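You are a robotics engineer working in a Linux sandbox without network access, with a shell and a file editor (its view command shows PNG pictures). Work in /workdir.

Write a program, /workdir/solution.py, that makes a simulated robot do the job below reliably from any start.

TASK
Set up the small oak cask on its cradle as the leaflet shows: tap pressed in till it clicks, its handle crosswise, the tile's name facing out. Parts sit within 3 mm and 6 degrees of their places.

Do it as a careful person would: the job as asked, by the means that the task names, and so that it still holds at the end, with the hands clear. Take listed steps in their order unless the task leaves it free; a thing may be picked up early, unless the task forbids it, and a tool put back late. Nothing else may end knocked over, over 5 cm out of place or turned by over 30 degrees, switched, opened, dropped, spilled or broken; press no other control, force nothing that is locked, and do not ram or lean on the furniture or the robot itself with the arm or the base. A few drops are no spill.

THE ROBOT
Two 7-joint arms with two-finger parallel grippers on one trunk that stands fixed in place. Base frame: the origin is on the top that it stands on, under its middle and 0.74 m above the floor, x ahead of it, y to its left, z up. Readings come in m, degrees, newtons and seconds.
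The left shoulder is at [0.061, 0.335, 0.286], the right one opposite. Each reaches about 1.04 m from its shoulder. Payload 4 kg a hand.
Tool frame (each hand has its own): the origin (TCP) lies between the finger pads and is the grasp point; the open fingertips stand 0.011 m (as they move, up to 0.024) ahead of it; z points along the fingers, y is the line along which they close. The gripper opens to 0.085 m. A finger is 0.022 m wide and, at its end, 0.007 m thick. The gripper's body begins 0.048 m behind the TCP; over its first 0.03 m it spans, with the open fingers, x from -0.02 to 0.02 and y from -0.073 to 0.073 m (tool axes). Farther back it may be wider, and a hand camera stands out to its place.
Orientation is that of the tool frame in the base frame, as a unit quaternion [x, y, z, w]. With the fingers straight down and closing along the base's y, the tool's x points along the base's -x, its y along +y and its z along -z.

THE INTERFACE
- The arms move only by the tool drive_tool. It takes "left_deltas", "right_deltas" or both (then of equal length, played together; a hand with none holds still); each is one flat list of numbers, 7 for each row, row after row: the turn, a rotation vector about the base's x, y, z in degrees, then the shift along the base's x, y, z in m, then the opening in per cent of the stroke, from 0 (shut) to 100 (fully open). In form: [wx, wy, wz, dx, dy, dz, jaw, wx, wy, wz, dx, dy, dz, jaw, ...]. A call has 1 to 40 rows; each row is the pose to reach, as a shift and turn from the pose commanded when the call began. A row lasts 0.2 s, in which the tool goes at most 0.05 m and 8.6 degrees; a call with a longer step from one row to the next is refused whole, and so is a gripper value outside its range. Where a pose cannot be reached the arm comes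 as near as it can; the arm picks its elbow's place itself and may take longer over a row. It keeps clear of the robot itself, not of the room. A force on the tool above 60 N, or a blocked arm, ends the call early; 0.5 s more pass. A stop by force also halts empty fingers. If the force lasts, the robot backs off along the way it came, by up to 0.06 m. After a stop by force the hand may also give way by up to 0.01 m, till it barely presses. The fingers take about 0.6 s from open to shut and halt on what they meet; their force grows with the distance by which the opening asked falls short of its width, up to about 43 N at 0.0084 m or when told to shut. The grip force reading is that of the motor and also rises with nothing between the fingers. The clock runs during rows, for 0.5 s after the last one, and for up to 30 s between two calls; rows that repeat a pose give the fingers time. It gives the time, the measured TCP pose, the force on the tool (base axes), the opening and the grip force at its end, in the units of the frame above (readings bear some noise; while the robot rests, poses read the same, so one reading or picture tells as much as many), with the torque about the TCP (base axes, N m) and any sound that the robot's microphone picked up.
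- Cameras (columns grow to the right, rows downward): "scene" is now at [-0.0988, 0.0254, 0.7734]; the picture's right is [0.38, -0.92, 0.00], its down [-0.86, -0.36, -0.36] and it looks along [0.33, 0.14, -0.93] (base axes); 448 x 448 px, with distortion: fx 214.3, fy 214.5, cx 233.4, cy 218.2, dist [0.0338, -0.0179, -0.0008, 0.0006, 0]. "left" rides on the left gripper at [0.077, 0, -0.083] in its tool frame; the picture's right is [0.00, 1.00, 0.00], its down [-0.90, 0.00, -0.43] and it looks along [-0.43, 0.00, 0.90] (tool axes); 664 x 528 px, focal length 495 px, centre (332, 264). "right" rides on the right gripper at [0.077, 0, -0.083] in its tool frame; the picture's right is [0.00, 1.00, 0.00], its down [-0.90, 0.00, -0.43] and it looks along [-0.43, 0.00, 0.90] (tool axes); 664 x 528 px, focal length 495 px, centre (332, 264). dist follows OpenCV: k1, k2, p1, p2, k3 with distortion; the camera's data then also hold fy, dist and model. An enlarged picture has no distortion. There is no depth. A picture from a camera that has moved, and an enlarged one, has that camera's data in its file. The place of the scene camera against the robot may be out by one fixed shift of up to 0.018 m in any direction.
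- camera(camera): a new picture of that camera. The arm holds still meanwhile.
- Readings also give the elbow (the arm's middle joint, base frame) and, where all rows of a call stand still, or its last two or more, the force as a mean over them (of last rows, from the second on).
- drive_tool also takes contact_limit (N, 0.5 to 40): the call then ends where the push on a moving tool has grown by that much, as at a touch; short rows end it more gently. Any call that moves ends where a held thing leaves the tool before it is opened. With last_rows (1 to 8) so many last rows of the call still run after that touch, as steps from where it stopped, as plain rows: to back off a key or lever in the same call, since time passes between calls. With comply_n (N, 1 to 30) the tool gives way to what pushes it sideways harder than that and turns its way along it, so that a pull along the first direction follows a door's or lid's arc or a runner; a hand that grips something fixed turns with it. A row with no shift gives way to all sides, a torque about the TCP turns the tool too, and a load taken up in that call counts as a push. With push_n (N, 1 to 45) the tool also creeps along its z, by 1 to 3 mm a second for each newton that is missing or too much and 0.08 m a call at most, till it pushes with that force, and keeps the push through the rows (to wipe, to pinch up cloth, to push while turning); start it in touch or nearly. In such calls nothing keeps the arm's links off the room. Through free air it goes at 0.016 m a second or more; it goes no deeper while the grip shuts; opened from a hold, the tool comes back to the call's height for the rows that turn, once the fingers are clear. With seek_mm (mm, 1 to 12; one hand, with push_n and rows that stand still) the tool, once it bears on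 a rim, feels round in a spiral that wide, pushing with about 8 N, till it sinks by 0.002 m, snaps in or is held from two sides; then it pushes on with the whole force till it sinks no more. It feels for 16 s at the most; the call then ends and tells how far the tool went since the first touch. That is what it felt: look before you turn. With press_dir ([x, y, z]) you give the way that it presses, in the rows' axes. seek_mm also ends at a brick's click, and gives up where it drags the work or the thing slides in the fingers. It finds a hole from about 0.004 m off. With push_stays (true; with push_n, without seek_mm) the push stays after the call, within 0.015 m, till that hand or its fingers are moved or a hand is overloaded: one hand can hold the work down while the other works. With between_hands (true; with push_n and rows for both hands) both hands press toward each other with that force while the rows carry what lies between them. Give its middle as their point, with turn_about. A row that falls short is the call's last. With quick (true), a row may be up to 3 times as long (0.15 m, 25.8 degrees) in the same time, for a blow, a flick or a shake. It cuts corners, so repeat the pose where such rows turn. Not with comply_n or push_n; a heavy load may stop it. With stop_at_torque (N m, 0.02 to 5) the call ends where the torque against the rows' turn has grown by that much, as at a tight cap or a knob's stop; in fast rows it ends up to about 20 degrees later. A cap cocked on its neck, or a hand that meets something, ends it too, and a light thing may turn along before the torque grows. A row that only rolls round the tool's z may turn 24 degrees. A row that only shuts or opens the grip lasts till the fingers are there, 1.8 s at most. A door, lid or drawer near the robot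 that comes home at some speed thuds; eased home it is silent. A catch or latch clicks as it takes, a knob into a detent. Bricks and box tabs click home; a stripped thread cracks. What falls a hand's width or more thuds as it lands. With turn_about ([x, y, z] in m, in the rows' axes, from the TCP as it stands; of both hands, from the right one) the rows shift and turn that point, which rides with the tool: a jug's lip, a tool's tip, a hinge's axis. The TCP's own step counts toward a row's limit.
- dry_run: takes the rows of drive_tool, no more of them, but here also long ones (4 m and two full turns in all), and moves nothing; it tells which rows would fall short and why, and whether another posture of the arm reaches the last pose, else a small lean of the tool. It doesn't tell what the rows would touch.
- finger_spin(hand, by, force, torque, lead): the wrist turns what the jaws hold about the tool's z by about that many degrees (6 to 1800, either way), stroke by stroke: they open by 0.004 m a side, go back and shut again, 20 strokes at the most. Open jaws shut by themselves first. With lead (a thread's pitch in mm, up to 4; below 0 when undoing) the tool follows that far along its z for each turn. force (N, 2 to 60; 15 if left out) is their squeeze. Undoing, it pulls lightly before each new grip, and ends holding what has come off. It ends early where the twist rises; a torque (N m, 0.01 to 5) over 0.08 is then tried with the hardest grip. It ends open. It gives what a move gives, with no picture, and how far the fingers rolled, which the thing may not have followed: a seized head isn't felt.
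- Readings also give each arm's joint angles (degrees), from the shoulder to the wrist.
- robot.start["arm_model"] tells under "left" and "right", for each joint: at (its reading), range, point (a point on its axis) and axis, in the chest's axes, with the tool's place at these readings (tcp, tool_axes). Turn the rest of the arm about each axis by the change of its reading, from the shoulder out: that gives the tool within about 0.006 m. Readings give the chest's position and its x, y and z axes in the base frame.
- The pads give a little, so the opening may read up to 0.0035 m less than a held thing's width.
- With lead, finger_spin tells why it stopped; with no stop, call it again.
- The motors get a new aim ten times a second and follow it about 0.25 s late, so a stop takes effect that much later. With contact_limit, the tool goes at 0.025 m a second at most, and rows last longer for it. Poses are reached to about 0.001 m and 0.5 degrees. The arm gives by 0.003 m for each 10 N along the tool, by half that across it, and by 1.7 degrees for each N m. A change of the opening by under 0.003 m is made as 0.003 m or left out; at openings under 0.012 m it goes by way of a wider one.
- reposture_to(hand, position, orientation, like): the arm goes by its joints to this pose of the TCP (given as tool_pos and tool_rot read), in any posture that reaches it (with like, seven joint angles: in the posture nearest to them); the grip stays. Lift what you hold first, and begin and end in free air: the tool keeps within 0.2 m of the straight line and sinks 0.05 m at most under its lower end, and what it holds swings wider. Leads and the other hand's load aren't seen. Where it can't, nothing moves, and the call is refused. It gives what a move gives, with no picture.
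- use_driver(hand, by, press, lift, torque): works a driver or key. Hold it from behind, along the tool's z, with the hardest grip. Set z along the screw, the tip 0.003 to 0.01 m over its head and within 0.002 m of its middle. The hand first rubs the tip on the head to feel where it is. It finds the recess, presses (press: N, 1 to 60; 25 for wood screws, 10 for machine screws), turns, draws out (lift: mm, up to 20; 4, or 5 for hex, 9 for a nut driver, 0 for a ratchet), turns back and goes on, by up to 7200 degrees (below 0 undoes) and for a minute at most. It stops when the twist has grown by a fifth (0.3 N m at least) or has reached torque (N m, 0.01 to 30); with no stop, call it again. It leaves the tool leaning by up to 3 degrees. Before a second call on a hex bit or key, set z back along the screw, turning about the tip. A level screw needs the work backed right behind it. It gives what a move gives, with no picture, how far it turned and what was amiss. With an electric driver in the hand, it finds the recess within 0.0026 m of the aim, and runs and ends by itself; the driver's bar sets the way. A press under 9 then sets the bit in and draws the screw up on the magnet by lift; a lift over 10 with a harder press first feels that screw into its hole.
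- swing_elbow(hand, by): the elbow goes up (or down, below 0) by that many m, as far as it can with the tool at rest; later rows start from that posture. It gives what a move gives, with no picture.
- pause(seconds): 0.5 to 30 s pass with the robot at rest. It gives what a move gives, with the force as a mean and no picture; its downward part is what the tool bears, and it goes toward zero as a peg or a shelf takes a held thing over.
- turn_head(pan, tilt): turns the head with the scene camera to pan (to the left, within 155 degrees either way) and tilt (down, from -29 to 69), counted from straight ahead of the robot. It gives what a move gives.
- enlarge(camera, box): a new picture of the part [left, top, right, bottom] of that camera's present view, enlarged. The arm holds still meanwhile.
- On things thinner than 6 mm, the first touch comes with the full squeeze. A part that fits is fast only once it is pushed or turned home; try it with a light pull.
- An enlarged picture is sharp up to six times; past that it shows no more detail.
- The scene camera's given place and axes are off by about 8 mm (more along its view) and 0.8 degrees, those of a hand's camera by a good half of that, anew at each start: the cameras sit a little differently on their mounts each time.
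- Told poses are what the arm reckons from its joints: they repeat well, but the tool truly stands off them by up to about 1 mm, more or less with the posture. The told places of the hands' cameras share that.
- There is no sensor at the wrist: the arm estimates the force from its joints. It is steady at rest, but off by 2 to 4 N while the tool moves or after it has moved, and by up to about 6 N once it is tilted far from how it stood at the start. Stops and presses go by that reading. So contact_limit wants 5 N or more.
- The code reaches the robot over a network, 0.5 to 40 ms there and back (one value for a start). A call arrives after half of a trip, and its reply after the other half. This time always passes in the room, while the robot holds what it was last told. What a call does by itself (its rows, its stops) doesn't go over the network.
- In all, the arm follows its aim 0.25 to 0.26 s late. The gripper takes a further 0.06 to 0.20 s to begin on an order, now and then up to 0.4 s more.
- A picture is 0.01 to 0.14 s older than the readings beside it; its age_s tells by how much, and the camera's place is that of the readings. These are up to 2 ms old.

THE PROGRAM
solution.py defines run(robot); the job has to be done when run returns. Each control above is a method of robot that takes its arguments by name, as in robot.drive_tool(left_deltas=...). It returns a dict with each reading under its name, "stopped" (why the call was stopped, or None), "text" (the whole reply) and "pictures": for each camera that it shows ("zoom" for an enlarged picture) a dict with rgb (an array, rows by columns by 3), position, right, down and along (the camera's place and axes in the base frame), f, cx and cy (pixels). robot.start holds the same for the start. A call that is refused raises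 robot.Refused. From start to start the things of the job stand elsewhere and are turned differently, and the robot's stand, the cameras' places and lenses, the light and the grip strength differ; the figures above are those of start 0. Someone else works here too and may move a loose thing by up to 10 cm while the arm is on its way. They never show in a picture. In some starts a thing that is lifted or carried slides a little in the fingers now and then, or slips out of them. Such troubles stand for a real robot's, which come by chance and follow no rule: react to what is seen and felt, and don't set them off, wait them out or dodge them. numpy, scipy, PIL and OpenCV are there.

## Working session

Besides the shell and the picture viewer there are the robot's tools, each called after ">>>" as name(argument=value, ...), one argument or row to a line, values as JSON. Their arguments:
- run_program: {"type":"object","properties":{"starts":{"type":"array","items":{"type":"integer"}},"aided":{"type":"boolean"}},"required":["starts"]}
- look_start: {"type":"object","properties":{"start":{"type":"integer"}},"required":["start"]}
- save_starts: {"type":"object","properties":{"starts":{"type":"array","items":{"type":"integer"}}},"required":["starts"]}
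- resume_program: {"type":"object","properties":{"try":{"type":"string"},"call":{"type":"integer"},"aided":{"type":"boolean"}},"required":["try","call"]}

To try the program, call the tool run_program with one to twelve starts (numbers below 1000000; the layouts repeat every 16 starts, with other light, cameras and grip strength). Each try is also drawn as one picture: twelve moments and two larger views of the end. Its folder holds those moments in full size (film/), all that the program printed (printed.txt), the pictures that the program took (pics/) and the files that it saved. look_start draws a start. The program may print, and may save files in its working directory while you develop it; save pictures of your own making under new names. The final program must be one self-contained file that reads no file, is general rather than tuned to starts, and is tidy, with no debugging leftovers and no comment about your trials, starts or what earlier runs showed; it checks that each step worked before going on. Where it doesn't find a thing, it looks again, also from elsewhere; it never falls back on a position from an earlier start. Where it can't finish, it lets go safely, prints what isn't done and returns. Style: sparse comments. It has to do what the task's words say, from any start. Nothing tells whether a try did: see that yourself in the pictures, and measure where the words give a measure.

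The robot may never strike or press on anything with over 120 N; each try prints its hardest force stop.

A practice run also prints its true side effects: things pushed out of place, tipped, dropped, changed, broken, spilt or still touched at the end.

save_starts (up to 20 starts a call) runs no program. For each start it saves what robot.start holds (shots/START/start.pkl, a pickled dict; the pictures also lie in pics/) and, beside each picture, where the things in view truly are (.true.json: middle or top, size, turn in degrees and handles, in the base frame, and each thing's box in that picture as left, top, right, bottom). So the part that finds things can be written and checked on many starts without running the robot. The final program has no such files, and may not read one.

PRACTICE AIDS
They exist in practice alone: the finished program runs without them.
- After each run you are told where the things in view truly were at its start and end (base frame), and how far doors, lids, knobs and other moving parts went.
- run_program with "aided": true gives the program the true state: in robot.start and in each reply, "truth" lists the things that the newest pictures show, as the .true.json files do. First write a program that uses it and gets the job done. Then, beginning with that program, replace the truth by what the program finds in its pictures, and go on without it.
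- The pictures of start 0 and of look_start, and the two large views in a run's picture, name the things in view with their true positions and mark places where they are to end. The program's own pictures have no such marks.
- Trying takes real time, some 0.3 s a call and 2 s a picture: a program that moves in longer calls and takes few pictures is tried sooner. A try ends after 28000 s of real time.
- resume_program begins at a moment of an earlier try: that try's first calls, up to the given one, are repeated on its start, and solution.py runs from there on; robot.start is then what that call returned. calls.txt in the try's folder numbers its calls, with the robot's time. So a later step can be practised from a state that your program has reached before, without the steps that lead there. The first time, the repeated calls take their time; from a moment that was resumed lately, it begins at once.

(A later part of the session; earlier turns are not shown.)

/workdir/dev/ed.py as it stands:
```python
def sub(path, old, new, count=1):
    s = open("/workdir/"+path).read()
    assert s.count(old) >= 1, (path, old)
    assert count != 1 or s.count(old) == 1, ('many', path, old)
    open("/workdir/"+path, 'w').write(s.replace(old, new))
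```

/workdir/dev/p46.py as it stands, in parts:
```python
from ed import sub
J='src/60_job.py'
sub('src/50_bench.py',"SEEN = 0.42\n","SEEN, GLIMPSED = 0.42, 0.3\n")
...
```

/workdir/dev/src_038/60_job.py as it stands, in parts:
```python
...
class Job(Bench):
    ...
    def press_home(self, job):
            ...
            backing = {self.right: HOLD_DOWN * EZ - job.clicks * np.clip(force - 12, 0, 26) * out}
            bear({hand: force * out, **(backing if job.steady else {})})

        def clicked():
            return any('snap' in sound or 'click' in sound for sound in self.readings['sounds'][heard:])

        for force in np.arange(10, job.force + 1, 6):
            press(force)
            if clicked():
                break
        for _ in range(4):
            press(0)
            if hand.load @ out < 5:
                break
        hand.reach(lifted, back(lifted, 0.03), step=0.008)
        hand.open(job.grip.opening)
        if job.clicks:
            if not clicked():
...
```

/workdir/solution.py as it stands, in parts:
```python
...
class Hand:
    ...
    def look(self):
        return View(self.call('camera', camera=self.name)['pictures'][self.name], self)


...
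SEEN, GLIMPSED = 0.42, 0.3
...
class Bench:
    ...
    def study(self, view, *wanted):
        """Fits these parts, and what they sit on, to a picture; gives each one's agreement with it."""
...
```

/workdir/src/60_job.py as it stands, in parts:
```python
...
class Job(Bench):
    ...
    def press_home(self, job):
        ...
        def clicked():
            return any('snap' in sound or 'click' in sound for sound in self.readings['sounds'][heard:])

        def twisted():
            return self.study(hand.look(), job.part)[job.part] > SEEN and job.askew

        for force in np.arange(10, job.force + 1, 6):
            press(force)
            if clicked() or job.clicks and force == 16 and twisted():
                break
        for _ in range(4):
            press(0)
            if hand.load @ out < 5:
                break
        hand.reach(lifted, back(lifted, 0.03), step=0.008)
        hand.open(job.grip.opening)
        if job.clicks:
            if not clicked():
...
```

```bash
cd /workdir && cat src/45_hand.py src/50_bench.py; cat dev/hook.py dev/e41.py dev/e42.py dev/build.py dev/score.py
```

```text
def hull(width):
    """Points on a gripper's outside (tool frame), and how many times each one's distance from a thing counts."""
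    def block(x, y, z):
        axes = [np.linspace(a, b, int(abs(b - a) / 11) + 2) for a, b in (x, y, z)]
        P = grid(*axes)
        return P[sum(np.isin(P[:, i], axes[i][[0, -1]]) for i in range(3)) > 0]

    def barrel(radius, z):
        a, h = grid(np.arange(24) * np.pi / 12, np.arange(*z, 15)).T
        return np.c_[radius * np.cos(a), radius * np.sin(a), h]

    half, tip = width / MM / 2, fingertip(width) / MM
    pads = np.vstack([block((-9, 9), (s * half, s * (half + 6.6)), (tip - 37, tip - 1.5)) for s in (1, -1)])
    contour = np.array([(half + 12, tip - 24), (half + 31, tip - 47), (61 + 0.28 * half, -60), (61 + 0.16 * half, -85)])
    y, z = (np.interp(np.linspace(0, 3, 13), range(4), values) for values in contour.T)
    links = [np.c_[x * np.where(z < tip - 40, 14, 8), s * y, z] for x in (-1, 0, 1) for s in (1, -1)]
    body = np.vstack([*links, block((-20, 20), (-13 - half, 13 + half), (-78, tip - 52)),
                      block((-60, -30), (-20, 20), (-110, -70)), block((55, 95), (-22, 22), (-102, -60)),
                      block((30, 76), (-45, 45), (-170, -130)), barrel(40, (-150, -70)), barrel(48, (-370, -150))])
    return np.vstack([pads, body]) * MM, np.r_[np.full(len(pads), 3), np.ones(len(body))]


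class Hand:
    """One arm with its gripper and camera."""
    CRUISE = 0.29

    def __init__(self, robot, name, readings, home):
        self.robot, self.name, self.readings, self.home = robot, name, readings, home
        self.arm = Arm(robot.start, name)
        self.mount = Body(None, np.eye(4), (4, 4, 4, 0.5, 0.5, 0.5))
        self.bias, self.tare, self.jaw = np.eye(4), np.zeros(3), 100
        readings[f'{name}_aim'] = self.read('tool_pos')

    def call(self, control, **arguments):
        reply = getattr(self.robot, control)(**arguments)
        self.readings.update(reply)
        self.readings['sounds'] += [line for line in reply['text'].splitlines() if line.startswith('heard')]
        for name in ('left', 'right'):
            rows = arguments.get(f'{name}_deltas')
            if reply['stopped'] or name == arguments.get('hand') or rows and 'out of reach' in reply['text']:
                self.readings[f'{name}_aim'] = np.array(self.readings[f'{name}_tool_pos'])
            elif rows:
                self.readings[f'{name}_aim'] = self.readings[f'{name}_aim'] + rows[-4:-1]
        return reply

    def read(self, key):
        return np.array(self.readings[f'{self.name}_{key}'], float)

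    @property
    def told(self):
        return pose(Rotation.from_quat(self.read('tool_rot')).as_matrix(), self.read('tool_pos'))

    @property
    def place(self):
        """The tool's told pose, corrected by the last picture."""
        return self.told @ self.bias

    @property
    def width(self):
        return float(self.read('grip_width'))

    @property
    def load(self):
        return self.read('ft_force') - self.tare

    def zero(self):
        self.tare = self.read('ft_force')

    def deltas(self, rows, begin):
        turns = [Rotation.from_matrix(T[:3, :3] @ begin[:3, :3].T).as_rotvec(degrees=True) for T in rows]
        return [float(v) for w, T in zip(turns, rows) for v in (*w, *(T[:3, 3] - begin[:3, 3]), self.jaw)]

    def drive(self, rows, begin, **how):
        return self.call('drive_tool', **{f'{self.name}_deltas': self.deltas(rows, begin)}, **how)

    def reach(self, *way, step=0.035, swing=7.0, opening=None, **how):
        """Drives the tool straight from pose to pose; tells whether it got there."""
        if opening is not None:
            self.jaw = float(np.clip(opening / 0.085 * 100, 0, 100))
        lag = self.read('aim') - self.read('tool_pos')
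        begin = shift(lag if np.linalg.norm(lag) > 0.002 else lag / 2) @ self.place
        rows = interpolate([begin, *way], step, swing)
        rows.append(rows[-1])
        for i in range(0, len(rows), 40):
            if self.drive(rows[i:i + 40], begin, **how)['stopped']:
                return False
            begin = rows[i:i + 40][-1]
        distance, degrees = apart(self.place, begin)
        return distance < 0.008 and degrees < 4

    def move(self, *way, **how):
        if not self.reach(*way, **how):
            raise Trouble(f'the {self.name} hand was stopped on its way')

    def open(self, opening):
        self.jaw = float(np.clip(opening / 0.085 * 100, 0, 100))
        self.drive([np.eye(4)] * 3, np.eye(4))

    def overhead(self, T):
        """T raised to cruising height, and moved in or out where the arm would be stretched or cramped there."""
        top = above(T, max(0, self.CRUISE - T[2, 3]))
        wrist = back(top, self.arm.reach)[:3, 3] - self.arm.shoulder
        span = np.linalg.norm(wrist)
        return shift(1.2 * (np.clip(span, 0.25, 0.66) - span) * unit(wrist * [1, 1, 0])) @ top

    def reposture(self, *path):
        """Goes by the joints to the first pose of path; tells whether it stands in a posture that can follow the rest."""
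        posture, _ = self.arm.follow(path)
        try:
            reply = self.call('reposture_to', hand=self.name, position=path[0][:3, 3].tolist(), like=posture.tolist(),
                              orientation=Rotation.from_matrix(path[0][:3, :3]).as_quat().tolist())
        except self.robot.Refused:
            return False
        if reply['stopped']:
            raise Trouble(f'the {self.name} hand was stopped on its way')
        return np.abs(self.read('joint angles') - posture)[3:].max() < 50

    def travel(self, path):
        """Goes over everything to the first pose of path, by a detour where there is no straight way."""
        over = self.overhead(path[0])
        if (climb := self.CRUISE - self.place[2, 3]) > 0.02:
            self.reach(above(self.place, 0.3 * climb), self.overhead(self.place))
        self.bias = np.eye(4)
        for detour in ([], [self.home], [above(over, 0.08), *path], [above(self.home, 0.08)]):
            if detour:
                self.reposture(*detour)
            if self.reposture(over, *path):
                break
        else:
            self.move(over)
        if apart(self.place, path[0])[0] > 0.003:
            self.move(path[0])

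    def look(self):
        return View(self.call('camera', camera=self.name)['pictures'][self.name], self)


def bear(loads):
    """Shifts the hands' aims together, so that each comes nearer to bearing its load (N, base axes)."""
    rows = {}
    for hand, load in loads.items():
        offset = np.clip((hand.load - load) * 0.5, -9, 9) * MM
        rows[f'{hand.name}_deltas'] = hand.deltas([shift(t * offset) for t in (0.3, 0.7, 1, 1)], np.eye(4))
    next(iter(loads)).call('drive_tool', **rows)


# ---------------------------------------------------------------- what is on the bench

STANDING = (3, 3, 0.05, 0.05, 0.05, 2)
CHOCKED = (3, 3, 1, 0.05, 0.05, 2)
SEATED = (0.7, 0.7, 0.4, 1.5, 1.5, 1.5)
LOOSE = (1.5, 1.5, 2, 3, 3, 3)
BLUE, BROWN, PALE = (-2, -0.35), (0.12, 1.2), (-0.7, 0.6)
UPRIGHT = np.eye(4)
UNSEEN = shift(0, 0, -1)
SEEN, GLIMPSED = 0.42, 0.3


class Part(Body):
    """A thing of the job: it lies on the bench in one of its rest poses, sits in a seat of its parent, or is held."""

    def __init__(self, name, shape, warmth, rests=(UPRIGHT,), parent=None, seat=UNSEEN):
        super().__init__(shape, seat, SEATED if parent else STANDING, parent)
        self.name, self.warmth, self.rests = name, warmth, rests

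    @property
    def held(self):
        return isinstance(self.parent, Hand)

    def sit(self, parent, seat, sigma):
        now = inv(parent.place) @ self.place
        self.expect(parent, seat, sigma)
        self.T = now

    def come_loose(self):
        self.expect(None, self.place, LOOSE)

    def stand(self, T):
        """Takes T, put square on the bench, as its pose."""
        rest = min(self.rests, key=lambda rest: apart(pose(rest[:3, :3]), pose(T[:3, :3]))[1])
        self.expect(None, flat(T[0, 3], T[1, 3], yaw_of(T @ inv(rest))) @ rest, STANDING)


def fixtures(start):
    """The camera pole's foot and the arms' columns."""
    s = Shape(20)
    s.lathe([(47, 0), (47, 30), (38, 31), (38, 80)])
    s.box((-100, 78), (-30, 30), (78, 96), at=turn(EZ, start.get('head pan, tilt', [0])[0]))
    s.lathe([(30, 96), (22, 400)], at=shift(-0.02, 0, 0))
    for y in (0.33, -0.33):
        s.lathe([(48, 0), (48, 200), (62, 230), (62, 340)], at=shift(0.06, y, 0))
    return Body(s.finish(), np.eye(4))


class Bench:
    """The hands, the parts, and what the cameras have shown of them."""

    def __init__(self, robot):
        self.readings = dict(robot.start, sounds=[])
        self.left = Hand(robot, 'left', self.readings, hover(30, 0, (0.36, 0.64, 0.3)))
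        self.right = Hand(robot, 'right', self.readings, hover(30, 0, (0.4, -0.25, 0.3)))
        self.fixtures = fixtures(robot.start)
        self.cradle = Part('cradle', cradle_shape(), BROWN, turned(UPRIGHT, 5, 90))
        self.cask = Part('cask', cask_shape(), BROWN, turned(shift(0, 0, 0.0743), 8, 176))
        self.cup = Part('cup', cup_shape(), (0.55, 2))
        self.tile_holder = Part('tile holder', holder_shape(150), BLUE, turned(UPRIGHT, 6, 180, 90))
        self.tap_holder = Part('tap holder', holder_shape(210), BLUE, turned(UPRIGHT, 5, 180, 90))
        self.tile = Part('tile', tile_shape(), PALE, parent=self.tile_holder, seat=shift(-0.03, 0, 0.014))
        self.peg = Part('vent peg', peg_shape(), BROWN, parent=self.tile_holder, seat=shift(0.045, 0, 0.013))
        self.tap = Part('tap', tap_shape(), PALE, parent=self.tap_holder,
                        seat=flat(-0.0345, 0, 180, 0.0365) @ turn(EY, 2))
        self.handle = Part('handle', handle_shape(), BROWN, parent=self.tap_holder, seat=shift(0.02, 0, 0.01))
        self.bung = Part('bung', bung_shape(), PALE, parent=self.tap_holder, seat=shift(0.075, 0, 0.014))
        self.parts = [self.cradle, self.cask, self.cup, self.tile_holder, self.tap_holder,
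                      self.tile, self.tap, self.handle, self.bung, self.peg]

    def clearance(self, points, without=(), weights=1):
        """The least distance of these points from the bench and what is on it, up to 0.03 m."""
        room = np.minimum(points[:, 2], 0.03)
        for body in (self.fixtures, *self.parts):
            local = carry(inv(body.place), points)
            near = ((local > body.shape.low - 0.03) & (local < body.shape.high + 0.03)).all(1)
            if body not in without and near.any():
                room[near] = np.minimum(room[near], -body.shape.depth(local[near]) * MM)
        return (room * weights).min()

    def room_for(self, tool, width, without=()):
        points, weights = hull(width)
        return self.clearance(carry(tool, points), without, weights)

    def room_along(self, way, width, without=()):
        return min(self.room_for(T, width, without) for T in interpolate(way, 0.012, 6))

    def in_sight(self, tool, part):
        """Whether a hand's camera has a free view of the part between its fingers."""
        def hides(body, behind, ahead):
            M = inv(body.place)
            return body.shape.hides((M @ back(tool, behind) @ CAMERA)[:3, 3], carry(M @ tool, [ahead * EZ]))[0]

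        return not (hides(self.fixtures, 0, 0.04) or any(hides(body, 0.03, 0.01) for body in self.parts if body is not part))

    def study(self, view, *wanted):
        """Fits these parts, and what they sit on, to a picture; gives each one's agreement with it."""
        parts = list(dict.fromkeys(link for part in wanted for link in part.chain))
        shown = []
        for part in parts:
            before = part.T
            if part is part.chain[0]:
                part.prior = before
            follow = follow_slide if part.parent is view.hand else follow_sag if part.held else lock_on
            if follow(view, part, self.parts) > 0.4:
                shown.append(part)
            else:
                part.T = before
        fit([(view, part) for part in shown], [*parts, view.slack], self.parts, (3, 2, 2))
        view.hand.bias = inv(view.hand.told) @ view.tool
        return {part: agreement(view, part, self.parts) for part in parts}

    def see(self, hand, *wanted, on=None, least=SEEN):
        """Takes a picture in which these parts have to show about where they are expected, and what they go on."""
        scores = self.study(hand.look(), *filter(None, (on, *wanted)))
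        if on and max(scores[link] for link in on.chain) < SEEN:
            raise Missing(on)
        for part in wanted:
            if scores[part] < least:
                raise Missing(part)

    def discover(self, view, part, centre, radius):
        score, T = search(view, part, part.rests, centre, radius)
        if score > 0.68:
            part.stand(T)
        return score > 0.68

    def survey(self, hand, wanted, viewpoints):
        """Finds each wanted part about the middle of its area, and with the same pictures the camera's mount."""
        views, missing = [], dict(wanted)
        for viewpoint in viewpoints:
            hand.travel([gaze(*viewpoint)])
            views.append(hand.look())
            if len(views) == 1:
                seat_camera(views[0])
            missing = {part: area for part, area in missing.items() if not self.discover(views[-1], part, *area)}
            if not missing and len(views) > 2:
                break
        else:
            raise Trouble(f'found no {" or ".join(part.name for part in missing)}')
        pairs = [(view, part) for view in views for part in wanted]
        fit(pairs, [*wanted, *(view.slack for view in views)], self.parts, (8, 5))
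        pairs = [pair for pair in pairs if agreement(*pair, self.parts) > 0.5] + [(view, view.fingers) for view in views]
        fit(pairs, [hand.mount, *wanted, *(view.slack for view in views)], self.parts, (4, 3, 2, 2))
        for part in wanted:
            self.face_round(part, views)

    def face_round(self, holder, views):
        """Turns a holder end for end where the parts in it then agree better with the pictures."""
        def score(T):
            holder.stand(T)
            return sum(agreement(view, part, self.parts) for view in views for part in self.parts if part.parent is holder)

        holder.stand(max((holder.T, holder.T @ turn(EZ, 180)), key=score))

    def viewpoints(self, hand, target, distance, sides, slants):
        """Those poses looking at target that the arm can take in free air."""
        poses = [gaze(target, distance, side, slant) for slant in slants for side in sides]
        return [T for T in poses if hand.arm.follow([T])[1] > -5 and self.room_for(T, 0.085) > 0.025]


import pickle
np.set_printoptions(precision=2,suppress=True,linewidth=200)
TRUTH={}
_call=Hand.call
_n=[0]
def vec(T):
    v=untwist(T); return np.r_[v[:3]*1e3,np.degrees(v[3:])]
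_log=open('log.txt','w')
_print=print
def log(*a):
    _print(*a,file=_log,flush=True)
def print(*a,**k):
    log('PRINT',*a); _print(*a)
def _logged(self,control,**a):
    try: r=_call(self,control,**a)
    except self.robot.Refused as e:
        log('REFUSED',control,self.name,e); raise
    for t in r.get('truth') or []: TRUTH[t['name']]=t
    _n[0]+=1
    if control in('camera','enlarge'):
        p=dict(next(iter(r['pictures'].values()))); p.update(hand=self.name,width=self.width,told=self.told,truth=dict(TRUTH),joints=self.read('joint angles'))
        p['rgb']=cv2.imencode('.png',p['rgb'])[1]
        pickle.dump(p,open(f'p{_n[0]:03d}.pkl','wb'))
    else:
        extra=[l for l in r['text'].split('\n') if not l.startswith(('time','left_','right_','chest','head pan','left joints','right joints','stopped'))]
        both=len([k for k in a if 'deltas' in k])>1
        log(f'  {_n[0]}',control[:5],self.name[0],np.round(self.told[:3,3]*1e3,1),*([np.round(np.array(r['right_tool_pos'])*1e3,1)] if both else []),'F',r['left_ft_force'],r['right_ft_force'],'w',round(self.width*1e3,1),'g',r.get(self.name+'_finger_force'),'J',np.round(self.read('joint angles')).astype(int),('STOP '+r['stopped'][:150]) if r['stopped'] else '',('UNLIKE '+str(np.round(a['like']))) if 'like' in a and np.abs(self.read('joint angles')-a['like'])[3:].max()>25 else '',' | '.join(extra)[:300])
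    return r
Hand.call=_logged
def _state(j):
    return {p.name:dict(T=p.T,prior=p.prior,sigma=p.sigma,parent=p.parent and p.parent.name) for p in j.parts}
_study=Bench.study
def _seen(self,v,*w):
    old={p:p.place for p in self.parts}; before=_state(self); bias=v.hand.bias
    s=_study(self,v,*w)
    log(f'{_n[0]} see',v.hand.name[0],'slack',vec(v.slack.T))
    for p,a in s.items():
        log(f'      {p.name} {a:.2f} moved',vec(inv(old[p])@p.place),('inhand '+str(vec(p.T)[:3])) if isinstance(p.parent,Hand) else ('seat '+str(vec(inv(p.prior)@p.T))) if p.parent else '')
    im=v.rgb[...,::-1].copy()
    for b in s:
        P,uv,n,_=v.outline(b,self.parts)
        if len(uv)==0: continue
        off,cl=v.edges_near(uv,n,3)
        for q,o,c in zip(uv,off,cl):
            cv2.circle(im,tuple(np.round(q*16).astype(int)),14,(0,255,0) if abs(o)<0.7 and c>0.1 else (0,255,255) if abs(o)<1.3 and c>.1 else (0,0,255),-1,cv2.LINE_AA,4)
    cv2.imwrite(f'v{_n[0]:03d}.jpg',im)
    pickle.dump(dict(mount=v.hand.mount.T,slack=v.slack.T,before=before,after=_state(self),wanted=[p.name for p in w],told={h.name:(h.told,h.bias) for h in (self.left,self.right)}),open(f's{_n[0]:03d}.pkl','wb'))
    return s
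Bench.study=_seen
def _wrap(name):
    f=getattr(Job,name)
    def g(self,*a,**k):
        what=a[0] if a else None
        tag=getattr(getattr(what,'part',what),'name','')
        log('==',name,tag,_n[0])
        if name in('fit_part','seat_cask','centre_cask','set_in','recover'): checkpoint(self,f'{_n[0]:03d}')
        try: r=f(self,*a,**k)
        except Trouble as e:
            log('!! TROUBLE in',name,e); raise
        if name=='plan':
            h=what.grip.hold; log('   plan: side',yaw_of(r[1]).round(),yaw_of(r[5]).round(),'lean',angle(h[:3,2],-EZ).round(),'roll',np.degrees(np.arcsin(h[2,1])).round())
        if name=='plan_cask': log('   slew',round(angle(r[0][:3,2],EY)))
        return r
    setattr(Job,name,g)
for _name in ('plan','plan_cask','take','set_in','press_home','fit_part','take_cask','seat_cask','hold_down','centre_cask','inspect','find_again','recover','read_tile','carry_cask','check_all','put_back','straighten'):
    if hasattr(Job,_name): _wrap(_name)

def checkpoint(j,tag):
    st=dict(n=_n[0],readings={k:v for k,v in j.readings.items() if k not in('pictures',)},parts=_state(j),held=j.held_down,
      extra={p.name:(f.source,f.clicks,f.force) for p,f in j.fittings.items()},fittings={p.name:(f.seat,f.grip and vars(f.grip)) for p,f in j.fittings.items()},
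      hands={h.name:dict(mount=h.mount.T,bias=h.bias,tare=h.tare,jaw=h.jaw) for h in (j.left,j.right)})
    pickle.dump(st,open(f'c{tag}.pkl','wb'))
def restore(robot,path=None):
    if path is None:
        import glob
        def near(f):
            r=pickle.load(open(f,'rb'))['readings']
            return sum(np.abs(np.subtract(r[k],robot.start[k])).sum() for k in ('left_joint angles','right_joint angles'))+abs(r['time']-robot.start['time'])/10
        path=min(sorted(glob.glob('/workdir/runs/0[2-9]*/c[0-9]*.pkl')),key=near); print('restoring',path[14:],round(near(path),1))
    st=pickle.load(open(path,'rb'))
    class R:
        def __getattr__(s,k): return getattr(robot,k)
    r=R(); r.start={**st['readings'],**robot.start}
    j=Job(r); _n[0]=st['n']; by={p.name:p for p in (*j.parts,j.left,j.right)}; j.held_down=st['held']
    for p in j.parts:
        d=st['parts'][p.name]
        for k in('T','prior','sigma'): setattr(p,k,d[k])
        p.parent=d['parent'] and by[d['parent']]
    for p,f in j.fittings.items():
        f.seat,g=st['fittings'][p.name]; f.grip=g and Grip(**g)
        if 'extra' in st: f.source,f.clicks,f.force=st['extra'][p.name]
    for h in (j.left,j.right):
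        d=st['hands'][h.name]; h.mount.T=d['mount']; h.bias=d['bias']; h.tare=d['tare']; h.jaw=d['jaw']
        if h.name+'_aim' in st['readings']: j.readings[h.name+'_aim']=st['readings'][h.name+'_aim']
    return j

def at_picture(robot,run,c,n):
    j=restore(robot,f'/workdir/runs/{run}/c{c:03d}.pkl'); s=pickle.load(open(f'/workdir/runs/{run}/s{n:03d}.pkl','rb')); _n[0]=n
    by={p.name:p for p in (*j.parts,j.left,j.right)}
    for p in j.parts:
        d=s['after'][p.name]
        for k in('T','prior','sigma'): setattr(p,k,d[k])
        p.parent=d['parent'] and by[d['parent']]
    for h in (j.left,j.right): h.bias=s['told'][h.name][1]
    j.readings['left_aim']=j.left.read('tool_pos'); j.left.jaw=j.left.width/0.085*100
    return j

def run(robot):
    j=at_picture(robot,'039_start163',96,119); j.tap.sit(j.cask,j.fittings[j.tap].seat,j.fittings[j.tap].play)
    j.insist(j.fit_part,j.tap); j.insist(j.fit_part,j.handle); j.insist(j.centre_cask); j.see(j.left,j.tap,j.handle)
import sys,glob
parts=sorted(glob.glob('src/*.py'))+sys.argv[1:]
open('solution.py','w').write(''.join(open(f).read() for f in parts))
compile(open('solution.py').read(),'solution.py','exec')
"""Paste-free scoring is not possible (truth is only in the tool's reply); this lists what the logs hold."""
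import glob,sys,re
for f in sorted(glob.glob(f'runs/{sys.argv[1]}/log.txt')):
    L=open(f).read().split('\n'); out=[]; sec=''
    n=[int(m.group(1)) for l in L if (m:=re.match(r'\s*(\d+) ',l))][-1]
    ys=[float(l.split('seat [')[1].split()[1]) for i,l in enumerate(L) if l.startswith('      cask') and 'seat' in l and any(x.startswith('== inspect') for x in L[max(0,i-9):i])]
    last={}
    for l in L:
        m=re.match(r'      (tile|cup|tap|handle|bung|vent peg) (\S+) moved.*seat \[(.*)\]',l)
        if m: v=[float(x) for x in m.group(3).split()]; last[m.group(1)]=f'{m.group(1)[:4]} {m.group(2)} {sum(x*x for x in v[:3])**.5:.1f}/{sum(x*x for x in v[3:])**.5:.1f}'
    print(f.split('/')[1],'calls',n,'y',ys,'|',', '.join(last.values()),'|',[l[6:70] for l in L if l.startswith('PRINT') and 'is set up' not in l],[l[:60] for l in L if 'STOP' in l or 'REFUSED' in l or 'out of reach' in l][:4])
```

```bash
cd /workdir && cat > dev/p47.py <<'EOF'
from ed import sub
sub('src/60_job.py','''        def twisted():
            return self.study(hand.look(), job.part)[job.part] > SEEN and job.askew

''','')
sub('src/60_job.py','''            if clicked() or job.clicks and force == 16 and twisted():
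''','''            if clicked():
''')
EOF
PYTHONPATH=dev python3 dev/p47.py && python3 dev/build.py dev/hook.py && cp -r src dev/src_043 && grep -n "def press_home" -A42 solution.py | head -60
```

```text
1338:    def press_home(self, job):
1339-        """Presses the part in with shut fingers; one that clicks, till it does."""
1340-        hand, heard = job.hand, len(self.readings['sounds'])
1341-        out = job.goal()[:3, :3] @ job.out
1342-        thumb = job.goal(max(job.proud, 0)) @ job.thumb(job.grip.hold)
1343-        lifted = shift(0.007 * out) @ thumb
1344-        hand.move(back(lifted, 0.03), step=0.012, opening=0)
1345-        hand.move(lifted, step=0.008)
1346-        hand.zero()
1347-        hand.reach(thumb, step=0.003)
1348-
1349-        def press(force):
1350-            backing = {self.right: HOLD_DOWN * EZ - job.clicks * np.clip(force - 12, 0, 26) * out}
1351-            bear({hand: force * out, **(backing if job.steady else {})})
1352-
1353-        def clicked():
1354-            return any('snap' in sound or 'click' in sound for sound in self.readings['sounds'][heard:])
1355-
1356-        for force in np.arange(10, job.force + 1, 6):
1357-            press(force)
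1358-            if clicked():
1359-                break
1360-        for _ in range(4):
1361-            press(0)
1362-            if hand.load @ out < 5:
1363-                break
1364-        hand.reach(lifted, back(lifted, 0.03), step=0.008)
1365-        hand.open(job.grip.opening)
1366-        if job.clicks:
1367-            if not clicked():
1368-                raise Trouble(f'the {job.part.name} did not click')
1369-            job.part.expect(job.support, job.seat, np.where(np.r_[0, 0, 0, job.out], job.play, SEATED))
1370-            job.force = 0
1371-        self.see(hand, job.part)
1372-
1373-    def back_up(self, job):
1374-        if job.steady and job.force:
1375-            self.hold_down()
1376-
1377-    def fit_part(self, part):
1378-        job = self.fittings[part]
1379-        in_hand, seated = part.held, part.parent is job.support
1380-        if not (job.steady and job.force):
```

>>> run_program(
  starts=[164,165,166,167,168,169,170,171,172,173,174,175],
)

```text
start 164: the program ran to its end; ended at 439 s after 219 calls; force stops 0; side effects: none; picture: runs/043_start164/film.png
truly, at the start (base frame, m): cask cradle middle [0.306, 0.203, 0.042], turned 90.0 degrees; name tile middle [0.15, -0.124, 0.034], turned 76.0 degrees; drip cup middle [0.272, -0.001, 0.015], turned 127.0 degrees; small oak cask middle [0.094, 0.163, 0.074], turned -166.0 degrees; tap handle middle [0.283, 0.478, 0.032], turned 107.0 degrees; cask bung middle [0.267, 0.531, 0.031], turned 107.0 degrees; vent peg middle [0.168, -0.052, 0.033], turned 76.0 degrees; wooden tap middle [0.307, 0.399, 0.028], turned -163.0 degrees; tap holder middle [0.289, 0.459, 0.012], turned 107.0 degrees; tile holder middle [0.157, -0.095, 0.012], turned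 76.0 degrees; cask chock middle [0.094, 0.163, 0.02], turned 104.0 degrees
truly, at the end (base frame, m): cask cradle middle [0.306, 0.202, 0.042], turned 90.0 degrees; name tile middle [0.373, 0.17, 0.034], turned 90.0 degrees; drip cup middle [0.285, 0.285, 0.027], turned 130.0 degrees; small oak cask middle [0.285, 0.169, 0.118], turned 180.0 degrees; tap handle middle [0.285, 0.285, 0.108], turned 90.0 degrees; cask bung middle [0.285, 0.169, 0.181], turned 120.0 degrees; vent peg middle [0.284, 0.169, 0.199], turned 89.0 degrees; wooden tap middle [0.285, 0.257, 0.084], turned 180.0 degrees; tap holder middle [0.289, 0.459, 0.012], turned 107.0 degrees; tile holder middle [0.157, -0.095, 0.012], turned 76.0 degrees
The cask is set up.

start 165: the program ran to its end; ended at 436 s after 219 calls; force stops 0; side effects: none; picture: runs/043_start165/film.png
truly, at the start (base frame, m): cask cradle middle [0.306, 0.152, 0.042], turned 90.0 degrees; name tile middle [0.198, -0.109, 0.034], turned 101.0 degrees; drip cup middle [0.315, -0.133, 0.015], turned 68.0 degrees; small oak cask middle [0.111, 0.157, 0.074], turned 177.0 degrees; tap handle middle [0.253, 0.436, 0.032], turned 119.0 degrees; cask bung middle [0.226, 0.484, 0.031], turned 119.0 degrees; vent peg middle [0.184, -0.035, 0.033], turned 101.0 degrees; wooden tap middle [0.293, 0.363, 0.028], turned -151.0 degrees; tap holder middle [0.262, 0.418, 0.012], turned 119.0 degrees; tile holder middle [0.192, -0.079, 0.012], turned 101.0 degrees; cask chock middle [0.111, 0.157, 0.02], turned 87.0 degrees
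truly, at the end (base frame, m): cask cradle middle [0.306, 0.153, 0.042], turned 90.0 degrees; name tile middle [0.374, 0.119, 0.034], turned 89.0 degrees; drip cup middle [0.285, 0.236, 0.027], turned 68.0 degrees; small oak cask middle [0.285, 0.12, 0.118], turned 180.0 degrees; tap handle middle [0.286, 0.236, 0.108], turned 89.0 degrees; cask bung middle [0.286, 0.12, 0.181], turned 121.0 degrees; vent peg middle [0.286, 0.121, 0.199], turned 90.0 degrees; wooden tap middle [0.286, 0.209, 0.084], turned 180.0 degrees; tap holder middle [0.262, 0.417, 0.012], turned 119.0 degrees; tile holder middle [0.192, -0.079, 0.012], turned 101.0 degrees
The cask is set up.

start 166: the program ran to its end; ended at 445 s after 224 calls; force stops 0; side effects: none; picture: runs/043_start166/film.png
truly, at the start (base frame, m): cask cradle middle [0.306, 0.152, 0.042], turned 90.0 degrees; name tile middle [0.142, -0.14, 0.034], turned 114.0 degrees; drip cup middle [0.332, -0.048, 0.015], turned 128.0 degrees; small oak cask middle [0.095, 0.15, 0.074], turned -175.0 degrees; tap handle middle [0.257, 0.454, 0.032], turned 61.0 degrees; cask bung middle [0.283, 0.502, 0.031], turned 61.0 degrees; wooden tap middle [0.217, 0.382, 0.028], turned 151.0 degrees; tap holder middle [0.247, 0.436, 0.012], turned 61.0 degrees; tile holder middle [0.13, -0.113, 0.012], turned 114.0 degrees
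truly, at the end (base frame, m): cask cradle middle [0.306, 0.153, 0.042], turned 90.0 degrees; name tile middle [0.373, 0.12, 0.034], turned 89.0 degrees; drip cup middle [0.286, 0.237, 0.027], turned 130.0 degrees; small oak cask middle [0.285, 0.12, 0.118], turned 180.0 degrees; tap handle middle [0.285, 0.236, 0.108], turned 90.0 degrees; cask bung middle [0.285, 0.12, 0.181], turned 60.0 degrees; vent peg middle [0.285, 0.12, 0.199], turned 119.0 degrees; wooden tap middle [0.285, 0.208, 0.084], turned 180.0 degrees; tap holder middle [0.247, 0.437, 0.012], turned 61.0 degrees; tile holder middle [0.13, -0.113, 0.012], turned 114.0 degrees
Trying again: the cup is not where it was expected.
The cask is set up.

start 167: the program ran to its end; ended at 436 s after 216 calls; force stops 0; side effects: none; picture: runs/043_start167/film.png
truly, at the start (base frame, m): cask cradle middle [0.256, 0.203, 0.042], turned 90.0 degrees; name tile middle [0.167, -0.083, 0.034], turned 89.0 degrees; drip cup middle [0.304, -0.044, 0.015], turned 69.0 degrees; small oak cask middle [0.053, 0.16, 0.074], turned -159.0 degrees; tap handle middle [0.198, 0.466, 0.032], turned 127.0 degrees; cask bung middle [0.165, 0.51, 0.031], turned 127.0 degrees; vent peg middle [0.169, -0.008, 0.033], turned 89.0 degrees; wooden tap middle [0.248, 0.401, 0.028], turned -143.0 degrees; tile holder middle [0.168, -0.053, 0.012], turned 89.0 degrees; tap holder middle [0.21, 0.45, 0.012], turned 127.0 degrees; cask chock middle [0.053, 0.16, 0.02], turned 111.0 degrees
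truly, at the end (base frame, m): cask cradle middle [0.256, 0.203, 0.042], turned 90.0 degrees; name tile middle [0.324, 0.171, 0.034], turned 91.0 degrees; drip cup middle [0.236, 0.287, 0.027], turned 69.0 degrees; small oak cask middle [0.235, 0.17, 0.118], turned -180.0 degrees; tap handle middle [0.234, 0.286, 0.108], turned 90.0 degrees; cask bung middle [0.236, 0.17, 0.181], turned 120.0 degrees; vent peg middle [0.236, 0.171, 0.199], turned 90.0 degrees; wooden tap middle [0.236, 0.259, 0.084], turned -180.0 degrees; tap holder middle [0.212, 0.449, 0.012], turned 126.0 degrees; tile holder middle [0.168, -0.053, 0.012], turned 88.0 degrees
The cask is set up.

start 168: the program ran to its end; ended at 421 s after 214 calls; force stops 0; side effects: none; picture: runs/043_start168/film.png
truly, at the start (base frame, m): cask cradle middle [0.256, 0.103, 0.042], turned 90.0 degrees; name tile middle [0.128, -0.191, 0.034], turned 74.0 degrees; drip cup middle [0.297, -0.136, 0.015], turned 106.0 degrees; small oak cask middle [0.061, 0.172, 0.074], turned -158.0 degrees; tap handle middle [0.274, 0.403, 0.032], turned 128.0 degrees; cask bung middle [0.241, 0.447, 0.031], turned 128.0 degrees; vent peg middle [0.149, -0.119, 0.033], turned 74.0 degrees; wooden tap middle [0.324, 0.338, 0.028], turned -142.0 degrees; tap holder middle [0.286, 0.387, 0.012], turned 128.0 degrees; tile holder middle [0.137, -0.162, 0.012], turned 74.0 degrees
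truly, at the end (base frame, m): cask cradle middle [0.257, 0.103, 0.042], turned 90.0 degrees; name tile middle [0.324, 0.071, 0.034], turned 90.0 degrees; drip cup middle [0.236, 0.187, 0.027], turned 107.0 degrees; small oak cask middle [0.236, 0.069, 0.118], turned -180.0 degrees; tap handle middle [0.236, 0.186, 0.107], turned 90.0 degrees; cask bung middle [0.237, 0.07, 0.181], turned 120.0 degrees; vent peg middle [0.237, 0.07, 0.199], turned 59.0 degrees; wooden tap middle [0.236, 0.158, 0.083], turned -180.0 degrees; tap holder middle [0.286, 0.387, 0.012], turned 128.0 degrees; tile holder middle [0.137, -0.162, 0.012], turned 74.0 degrees
The cask is set up.

start 169: the program ran to its end; ended at 515 s after 235 calls; force stops 0; side effects: none; picture: runs/043_start169/film.png
truly, at the start (base frame, m): cask cradle middle [0.306, 0.152, 0.042], turned 90.0 degrees; name tile middle [0.113, -0.098, 0.034], turned 86.0 degrees; drip cup middle [0.36, -0.033, 0.015], turned 127.0 degrees; small oak cask middle [0.078, 0.157, 0.074], turned -178.0 degrees; tap handle middle [0.3, 0.492, 0.032], turned 115.0 degrees; cask bung middle [0.277, 0.542, 0.031], turned 115.0 degrees; wooden tap middle [0.334, 0.417, 0.028], turned -155.0 degrees; tap holder middle [0.308, 0.474, 0.012], turned 115.0 degrees; tile holder middle [0.115, -0.069, 0.012], turned 86.0 degrees; cask chock middle [0.078, 0.157, 0.02], turned 92.0 degrees
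truly, at the end (base frame, m): cask cradle middle [0.306, 0.152, 0.042], turned 90.0 degrees; name tile middle [0.374, 0.12, 0.034], turned 90.0 degrees; drip cup middle [0.286, 0.237, 0.027], turned 130.0 degrees; small oak cask middle [0.285, 0.119, 0.118], turned 180.0 degrees; tap handle middle [0.285, 0.236, 0.108], turned 89.0 degrees; cask bung middle [0.285, 0.119, 0.181], turned 120.0 degrees; wooden tap middle [0.285, 0.208, 0.084], turned 180.0 degrees; tap holder middle [0.308, 0.474, 0.012], turned 115.0 degrees; tile holder middle [0.115, -0.069, 0.012], turned 86.0 degrees
Trying again: the vent peg is not where it was expected.
Trying again: the vent peg is not where it was expected.
Trying again: the vent peg is not where it was expected.
Trying again: the vent peg is not where it was expected.
Gave up, since the right hand was stopped on its way. Not done: the vent peg, the last check.

start 170: the program ran to its end; ended at 500 s after 243 calls; force stops 0; side effects: none; picture: runs/043_start170/film.png
truly, at the start (base frame, m): cask cradle middle [0.306, 0.153, 0.042], turned 90.0 degrees; name tile middle [0.148, -0.173, 0.034], turned 110.0 degrees; drip cup middle [0.351, -0.119, 0.015], turned 103.0 degrees; small oak cask middle [0.103, 0.151, 0.074], turned -163.0 degrees; tap handle middle [0.262, 0.435, 0.032], turned 125.0 degrees; cask bung middle [0.231, 0.48, 0.031], turned 125.0 degrees; vent peg middle [0.122, -0.102, 0.033], turned 110.0 degrees; wooden tap middle [0.309, 0.367, 0.028], turned -145.0 degrees; tap holder middle [0.273, 0.418, 0.012], turned 125.0 degrees; tile holder middle [0.137, -0.145, 0.012], turned 110.0 degrees
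truly, at the end (base frame, m): cask cradle middle [0.305, 0.152, 0.042], turned 90.0 degrees; name tile middle [0.373, 0.12, 0.034], turned 90.0 degrees; drip cup middle [0.285, 0.236, 0.027], turned 104.0 degrees; small oak cask middle [0.284, 0.119, 0.118], turned 180.0 degrees; tap handle middle [0.283, 0.235, 0.107], turned -90.0 degrees; cask bung middle [0.285, 0.118, 0.181], turned 120.0 degrees; vent peg middle [0.285, 0.119, 0.199], turned 120.0 degrees; wooden tap middle [0.285, 0.207, 0.084], turned 180.0 degrees; tap holder middle [0.274, 0.417, 0.012], turned 123.0 degrees; tile holder middle [0.137, -0.145, 0.012], turned 110.0 degrees
Trying again: the cask slid in the pinch.
The cask is set up.

start 171: the program ran to its end; ended at 494 s after 245 calls; force stops 0; side effects: none; picture: runs/043_start171/film.png
truly, at the start (base frame, m): cask cradle middle [0.306, 0.253, 0.042], turned 90.0 degrees; name tile middle [0.136, -0.074, 0.034], turned 96.0 degrees; drip cup middle [0.24, -0.05, 0.015], turned 96.0 degrees; small oak cask middle [0.135, 0.167, 0.074], turned 174.0 degrees; tap handle middle [0.267, 0.602, 0.032], turned 109.0 degrees; cask bung middle [0.249, 0.654, 0.031], turned 109.0 degrees; vent peg middle [0.129, 0.001, 0.033], turned 96.0 degrees; wooden tap middle [0.294, 0.524, 0.028], turned -161.0 degrees; tap holder middle [0.274, 0.583, 0.012], turned 109.0 degrees; tile holder middle [0.133, -0.044, 0.012], turned 96.0 degrees; cask chock middle [0.135, 0.167, 0.02], turned 84.0 degrees
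truly, at the end (base frame, m): cask cradle middle [0.306, 0.253, 0.042], turned 90.0 degrees; name tile middle [0.374, 0.221, 0.034], turned 90.0 degrees; drip cup middle [0.286, 0.337, 0.027], turned 97.0 degrees; small oak cask middle [0.285, 0.22, 0.118], turned 180.0 degrees; tap handle middle [0.284, 0.336, 0.108], turned 90.0 degrees; cask bung middle [0.286, 0.22, 0.181], turned 120.0 degrees; vent peg middle [0.286, 0.221, 0.199], turned 90.0 degrees; wooden tap middle [0.286, 0.308, 0.084], turned 180.0 degrees; tap holder middle [0.274, 0.583, 0.012], turned 109.0 degrees; tile holder middle [0.133, -0.044, 0.012], turned 96.0 degrees
The cask is set up.

start 172: the program ran to its end; ended at 441 s after 219 calls; force stops 0; side effects: none; picture: runs/043_start172/film.png
truly, at the start (base frame, m): cask cradle middle [0.306, 0.153, 0.042], turned 90.0 degrees; name tile middle [0.206, -0.163, 0.034], turned 115.0 degrees; drip cup middle [0.38, -0.083, 0.015], turned 124.0 degrees; small oak cask middle [0.124, 0.184, 0.074], turned 178.0 degrees; tap handle middle [0.273, 0.486, 0.032], turned 59.0 degrees; cask bung middle [0.301, 0.533, 0.031], turned 59.0 degrees; vent peg middle [0.175, -0.095, 0.033], turned 115.0 degrees; wooden tap middle [0.231, 0.415, 0.028], turned 149.0 degrees; tile holder middle [0.193, -0.136, 0.012], turned 115.0 degrees; tap holder middle [0.263, 0.469, 0.012], turned 59.0 degrees; cask chock middle [0.124, 0.184, 0.02], turned 88.0 degrees
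truly, at the end (base frame, m): cask cradle middle [0.306, 0.153, 0.042], turned 90.0 degrees; name tile middle [0.374, 0.121, 0.034], turned 91.0 degrees; drip cup middle [0.286, 0.237, 0.027], turned 123.0 degrees; small oak cask middle [0.285, 0.12, 0.118], turned -180.0 degrees; tap handle middle [0.284, 0.237, 0.108], turned 90.0 degrees; cask bung middle [0.286, 0.12, 0.181], turned 60.0 degrees; vent peg middle [0.286, 0.12, 0.199], turned 120.0 degrees; wooden tap middle [0.285, 0.209, 0.084], turned -180.0 degrees; tap holder middle [0.263, 0.469, 0.012], turned 59.0 degrees; tile holder middle [0.193, -0.136, 0.012], turned 115.0 degrees
The cask is set up.

start 173: the program ran to its end; ended at 427 s after 218 calls; force stops 0; side effects: none; picture: runs/043_start173/film.png
truly, at the start (base frame, m): cask cradle middle [0.306, 0.152, 0.042], turned 90.0 degrees; name tile middle [0.121, -0.105, 0.034], turned 67.0 degrees; drip cup middle [0.377, -0.095, 0.015], turned 102.0 degrees; small oak cask middle [0.072, 0.163, 0.074], turned -176.0 degrees; tap handle middle [0.283, 0.439, 0.032], turned 95.0 degrees; cask bung middle [0.278, 0.494, 0.031], turned 95.0 degrees; vent peg middle [0.15, -0.036, 0.033], turned 67.0 degrees; wooden tap middle [0.29, 0.357, 0.028], turned -175.0 degrees; tap holder middle [0.285, 0.419, 0.012], turned 95.0 degrees; tile holder middle [0.132, -0.078, 0.012], turned 67.0 degrees; cask chock middle [0.072, 0.163, 0.02], turned 94.0 degrees
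truly, at the end (base frame, m): cask cradle middle [0.306, 0.153, 0.042], turned 90.0 degrees; name tile middle [0.374, 0.12, 0.034], turned 90.0 degrees; drip cup middle [0.286, 0.237, 0.027], turned 102.0 degrees; small oak cask middle [0.285, 0.119, 0.118], turned 180.0 degrees; tap handle middle [0.286, 0.236, 0.107], turned 90.0 degrees; cask bung middle [0.286, 0.12, 0.181], turned 90.0 degrees; vent peg middle [0.286, 0.12, 0.199], turned 60.0 degrees; wooden tap middle [0.286, 0.208, 0.083], turned 180.0 degrees; tap holder middle [0.285, 0.419, 0.012], turned 95.0 degrees; tile holder middle [0.132, -0.078, 0.012], turned 67.0 degrees
The cask is set up.

start 174: the program ran to its end; ended at 437 s after 218 calls; force stops 0; side effects: none; picture: runs/043_start174/film.png
truly, at the start (base frame, m): cask cradle middle [0.306, 0.152, 0.042], turned 90.0 degrees; name tile middle [0.106, -0.126, 0.034], turned 84.0 degrees; drip cup middle [0.347, -0.029, 0.015], turned 117.0 degrees; small oak cask middle [0.121, 0.162, 0.074], turned 162.0 degrees; tap handle middle [0.235, 0.466, 0.032], turned 111.0 degrees; cask bung middle [0.216, 0.517, 0.031], turned 111.0 degrees; vent peg middle [0.114, -0.052, 0.033], turned 84.0 degrees; wooden tap middle [0.265, 0.388, 0.028], turned -159.0 degrees; tap holder middle [0.242, 0.447, 0.012], turned 111.0 degrees; tile holder middle [0.109, -0.096, 0.012], turned 84.0 degrees; cask chock middle [0.121, 0.162, 0.02], turned 72.0 degrees
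truly, at the end (base frame, m): cask cradle middle [0.306, 0.153, 0.042], turned 90.0 degrees; name tile middle [0.373, 0.121, 0.034], turned 89.0 degrees; drip cup middle [0.286, 0.237, 0.027], turned 119.0 degrees; small oak cask middle [0.285, 0.12, 0.118], turned 180.0 degrees; tap handle middle [0.285, 0.236, 0.107], turned 89.0 degrees; cask bung middle [0.285, 0.12, 0.181], turned 120.0 degrees; vent peg middle [0.285, 0.12, 0.199], turned 90.0 degrees; wooden tap middle [0.285, 0.208, 0.083], turned 180.0 degrees; tap holder middle [0.242, 0.447, 0.012], turned 110.0 degrees; tile holder middle [0.109, -0.096, 0.012], turned 84.0 degrees
The cask is set up.

start 175: the program ran to its end; ended at 444 s after 219 calls; force stops 0; side effects: none; picture: runs/043_start175/film.png
truly, at the start (base frame, m): cask cradle middle [0.306, 0.253, 0.042], turned 90.0 degrees; name tile middle [0.132, -0.07, 0.034], turned 95.0 degrees; drip cup middle [0.225, 0.01, 0.015], turned 67.0 degrees; small oak cask middle [0.11, 0.17, 0.074], turned 158.0 degrees; tap handle middle [0.32, 0.534, 0.032], turned 70.0 degrees; cask bung middle [0.338, 0.586, 0.031], turned 70.0 degrees; vent peg middle [0.125, 0.005, 0.033], turned 95.0 degrees; wooden tap middle [0.291, 0.457, 0.028], turned 160.0 degrees; tap holder middle [0.313, 0.516, 0.012], turned 70.0 degrees; tile holder middle [0.129, -0.04, 0.012], turned 95.0 degrees; cask chock middle [0.11, 0.17, 0.02], turned 68.0 degrees
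truly, at the end (base frame, m): cask cradle middle [0.307, 0.253, 0.042], turned 90.0 degrees; name tile middle [0.375, 0.221, 0.034], turned 91.0 degrees; drip cup middle [0.287, 0.337, 0.027], turned 68.0 degrees; small oak cask middle [0.286, 0.222, 0.118], turned -180.0 degrees; tap handle middle [0.285, 0.338, 0.108], turned 89.0 degrees; cask bung middle [0.287, 0.221, 0.181], turned 60.0 degrees; vent peg middle [0.287, 0.221, 0.199], turned 90.0 degrees; wooden tap middle [0.286, 0.31, 0.084], turned -180.0 degrees; tap holder middle [0.313, 0.515, 0.012], turned 70.0 degrees; tile holder middle [0.129, -0.04, 0.012], turned 95.0 degrees
The cask is set up.
```

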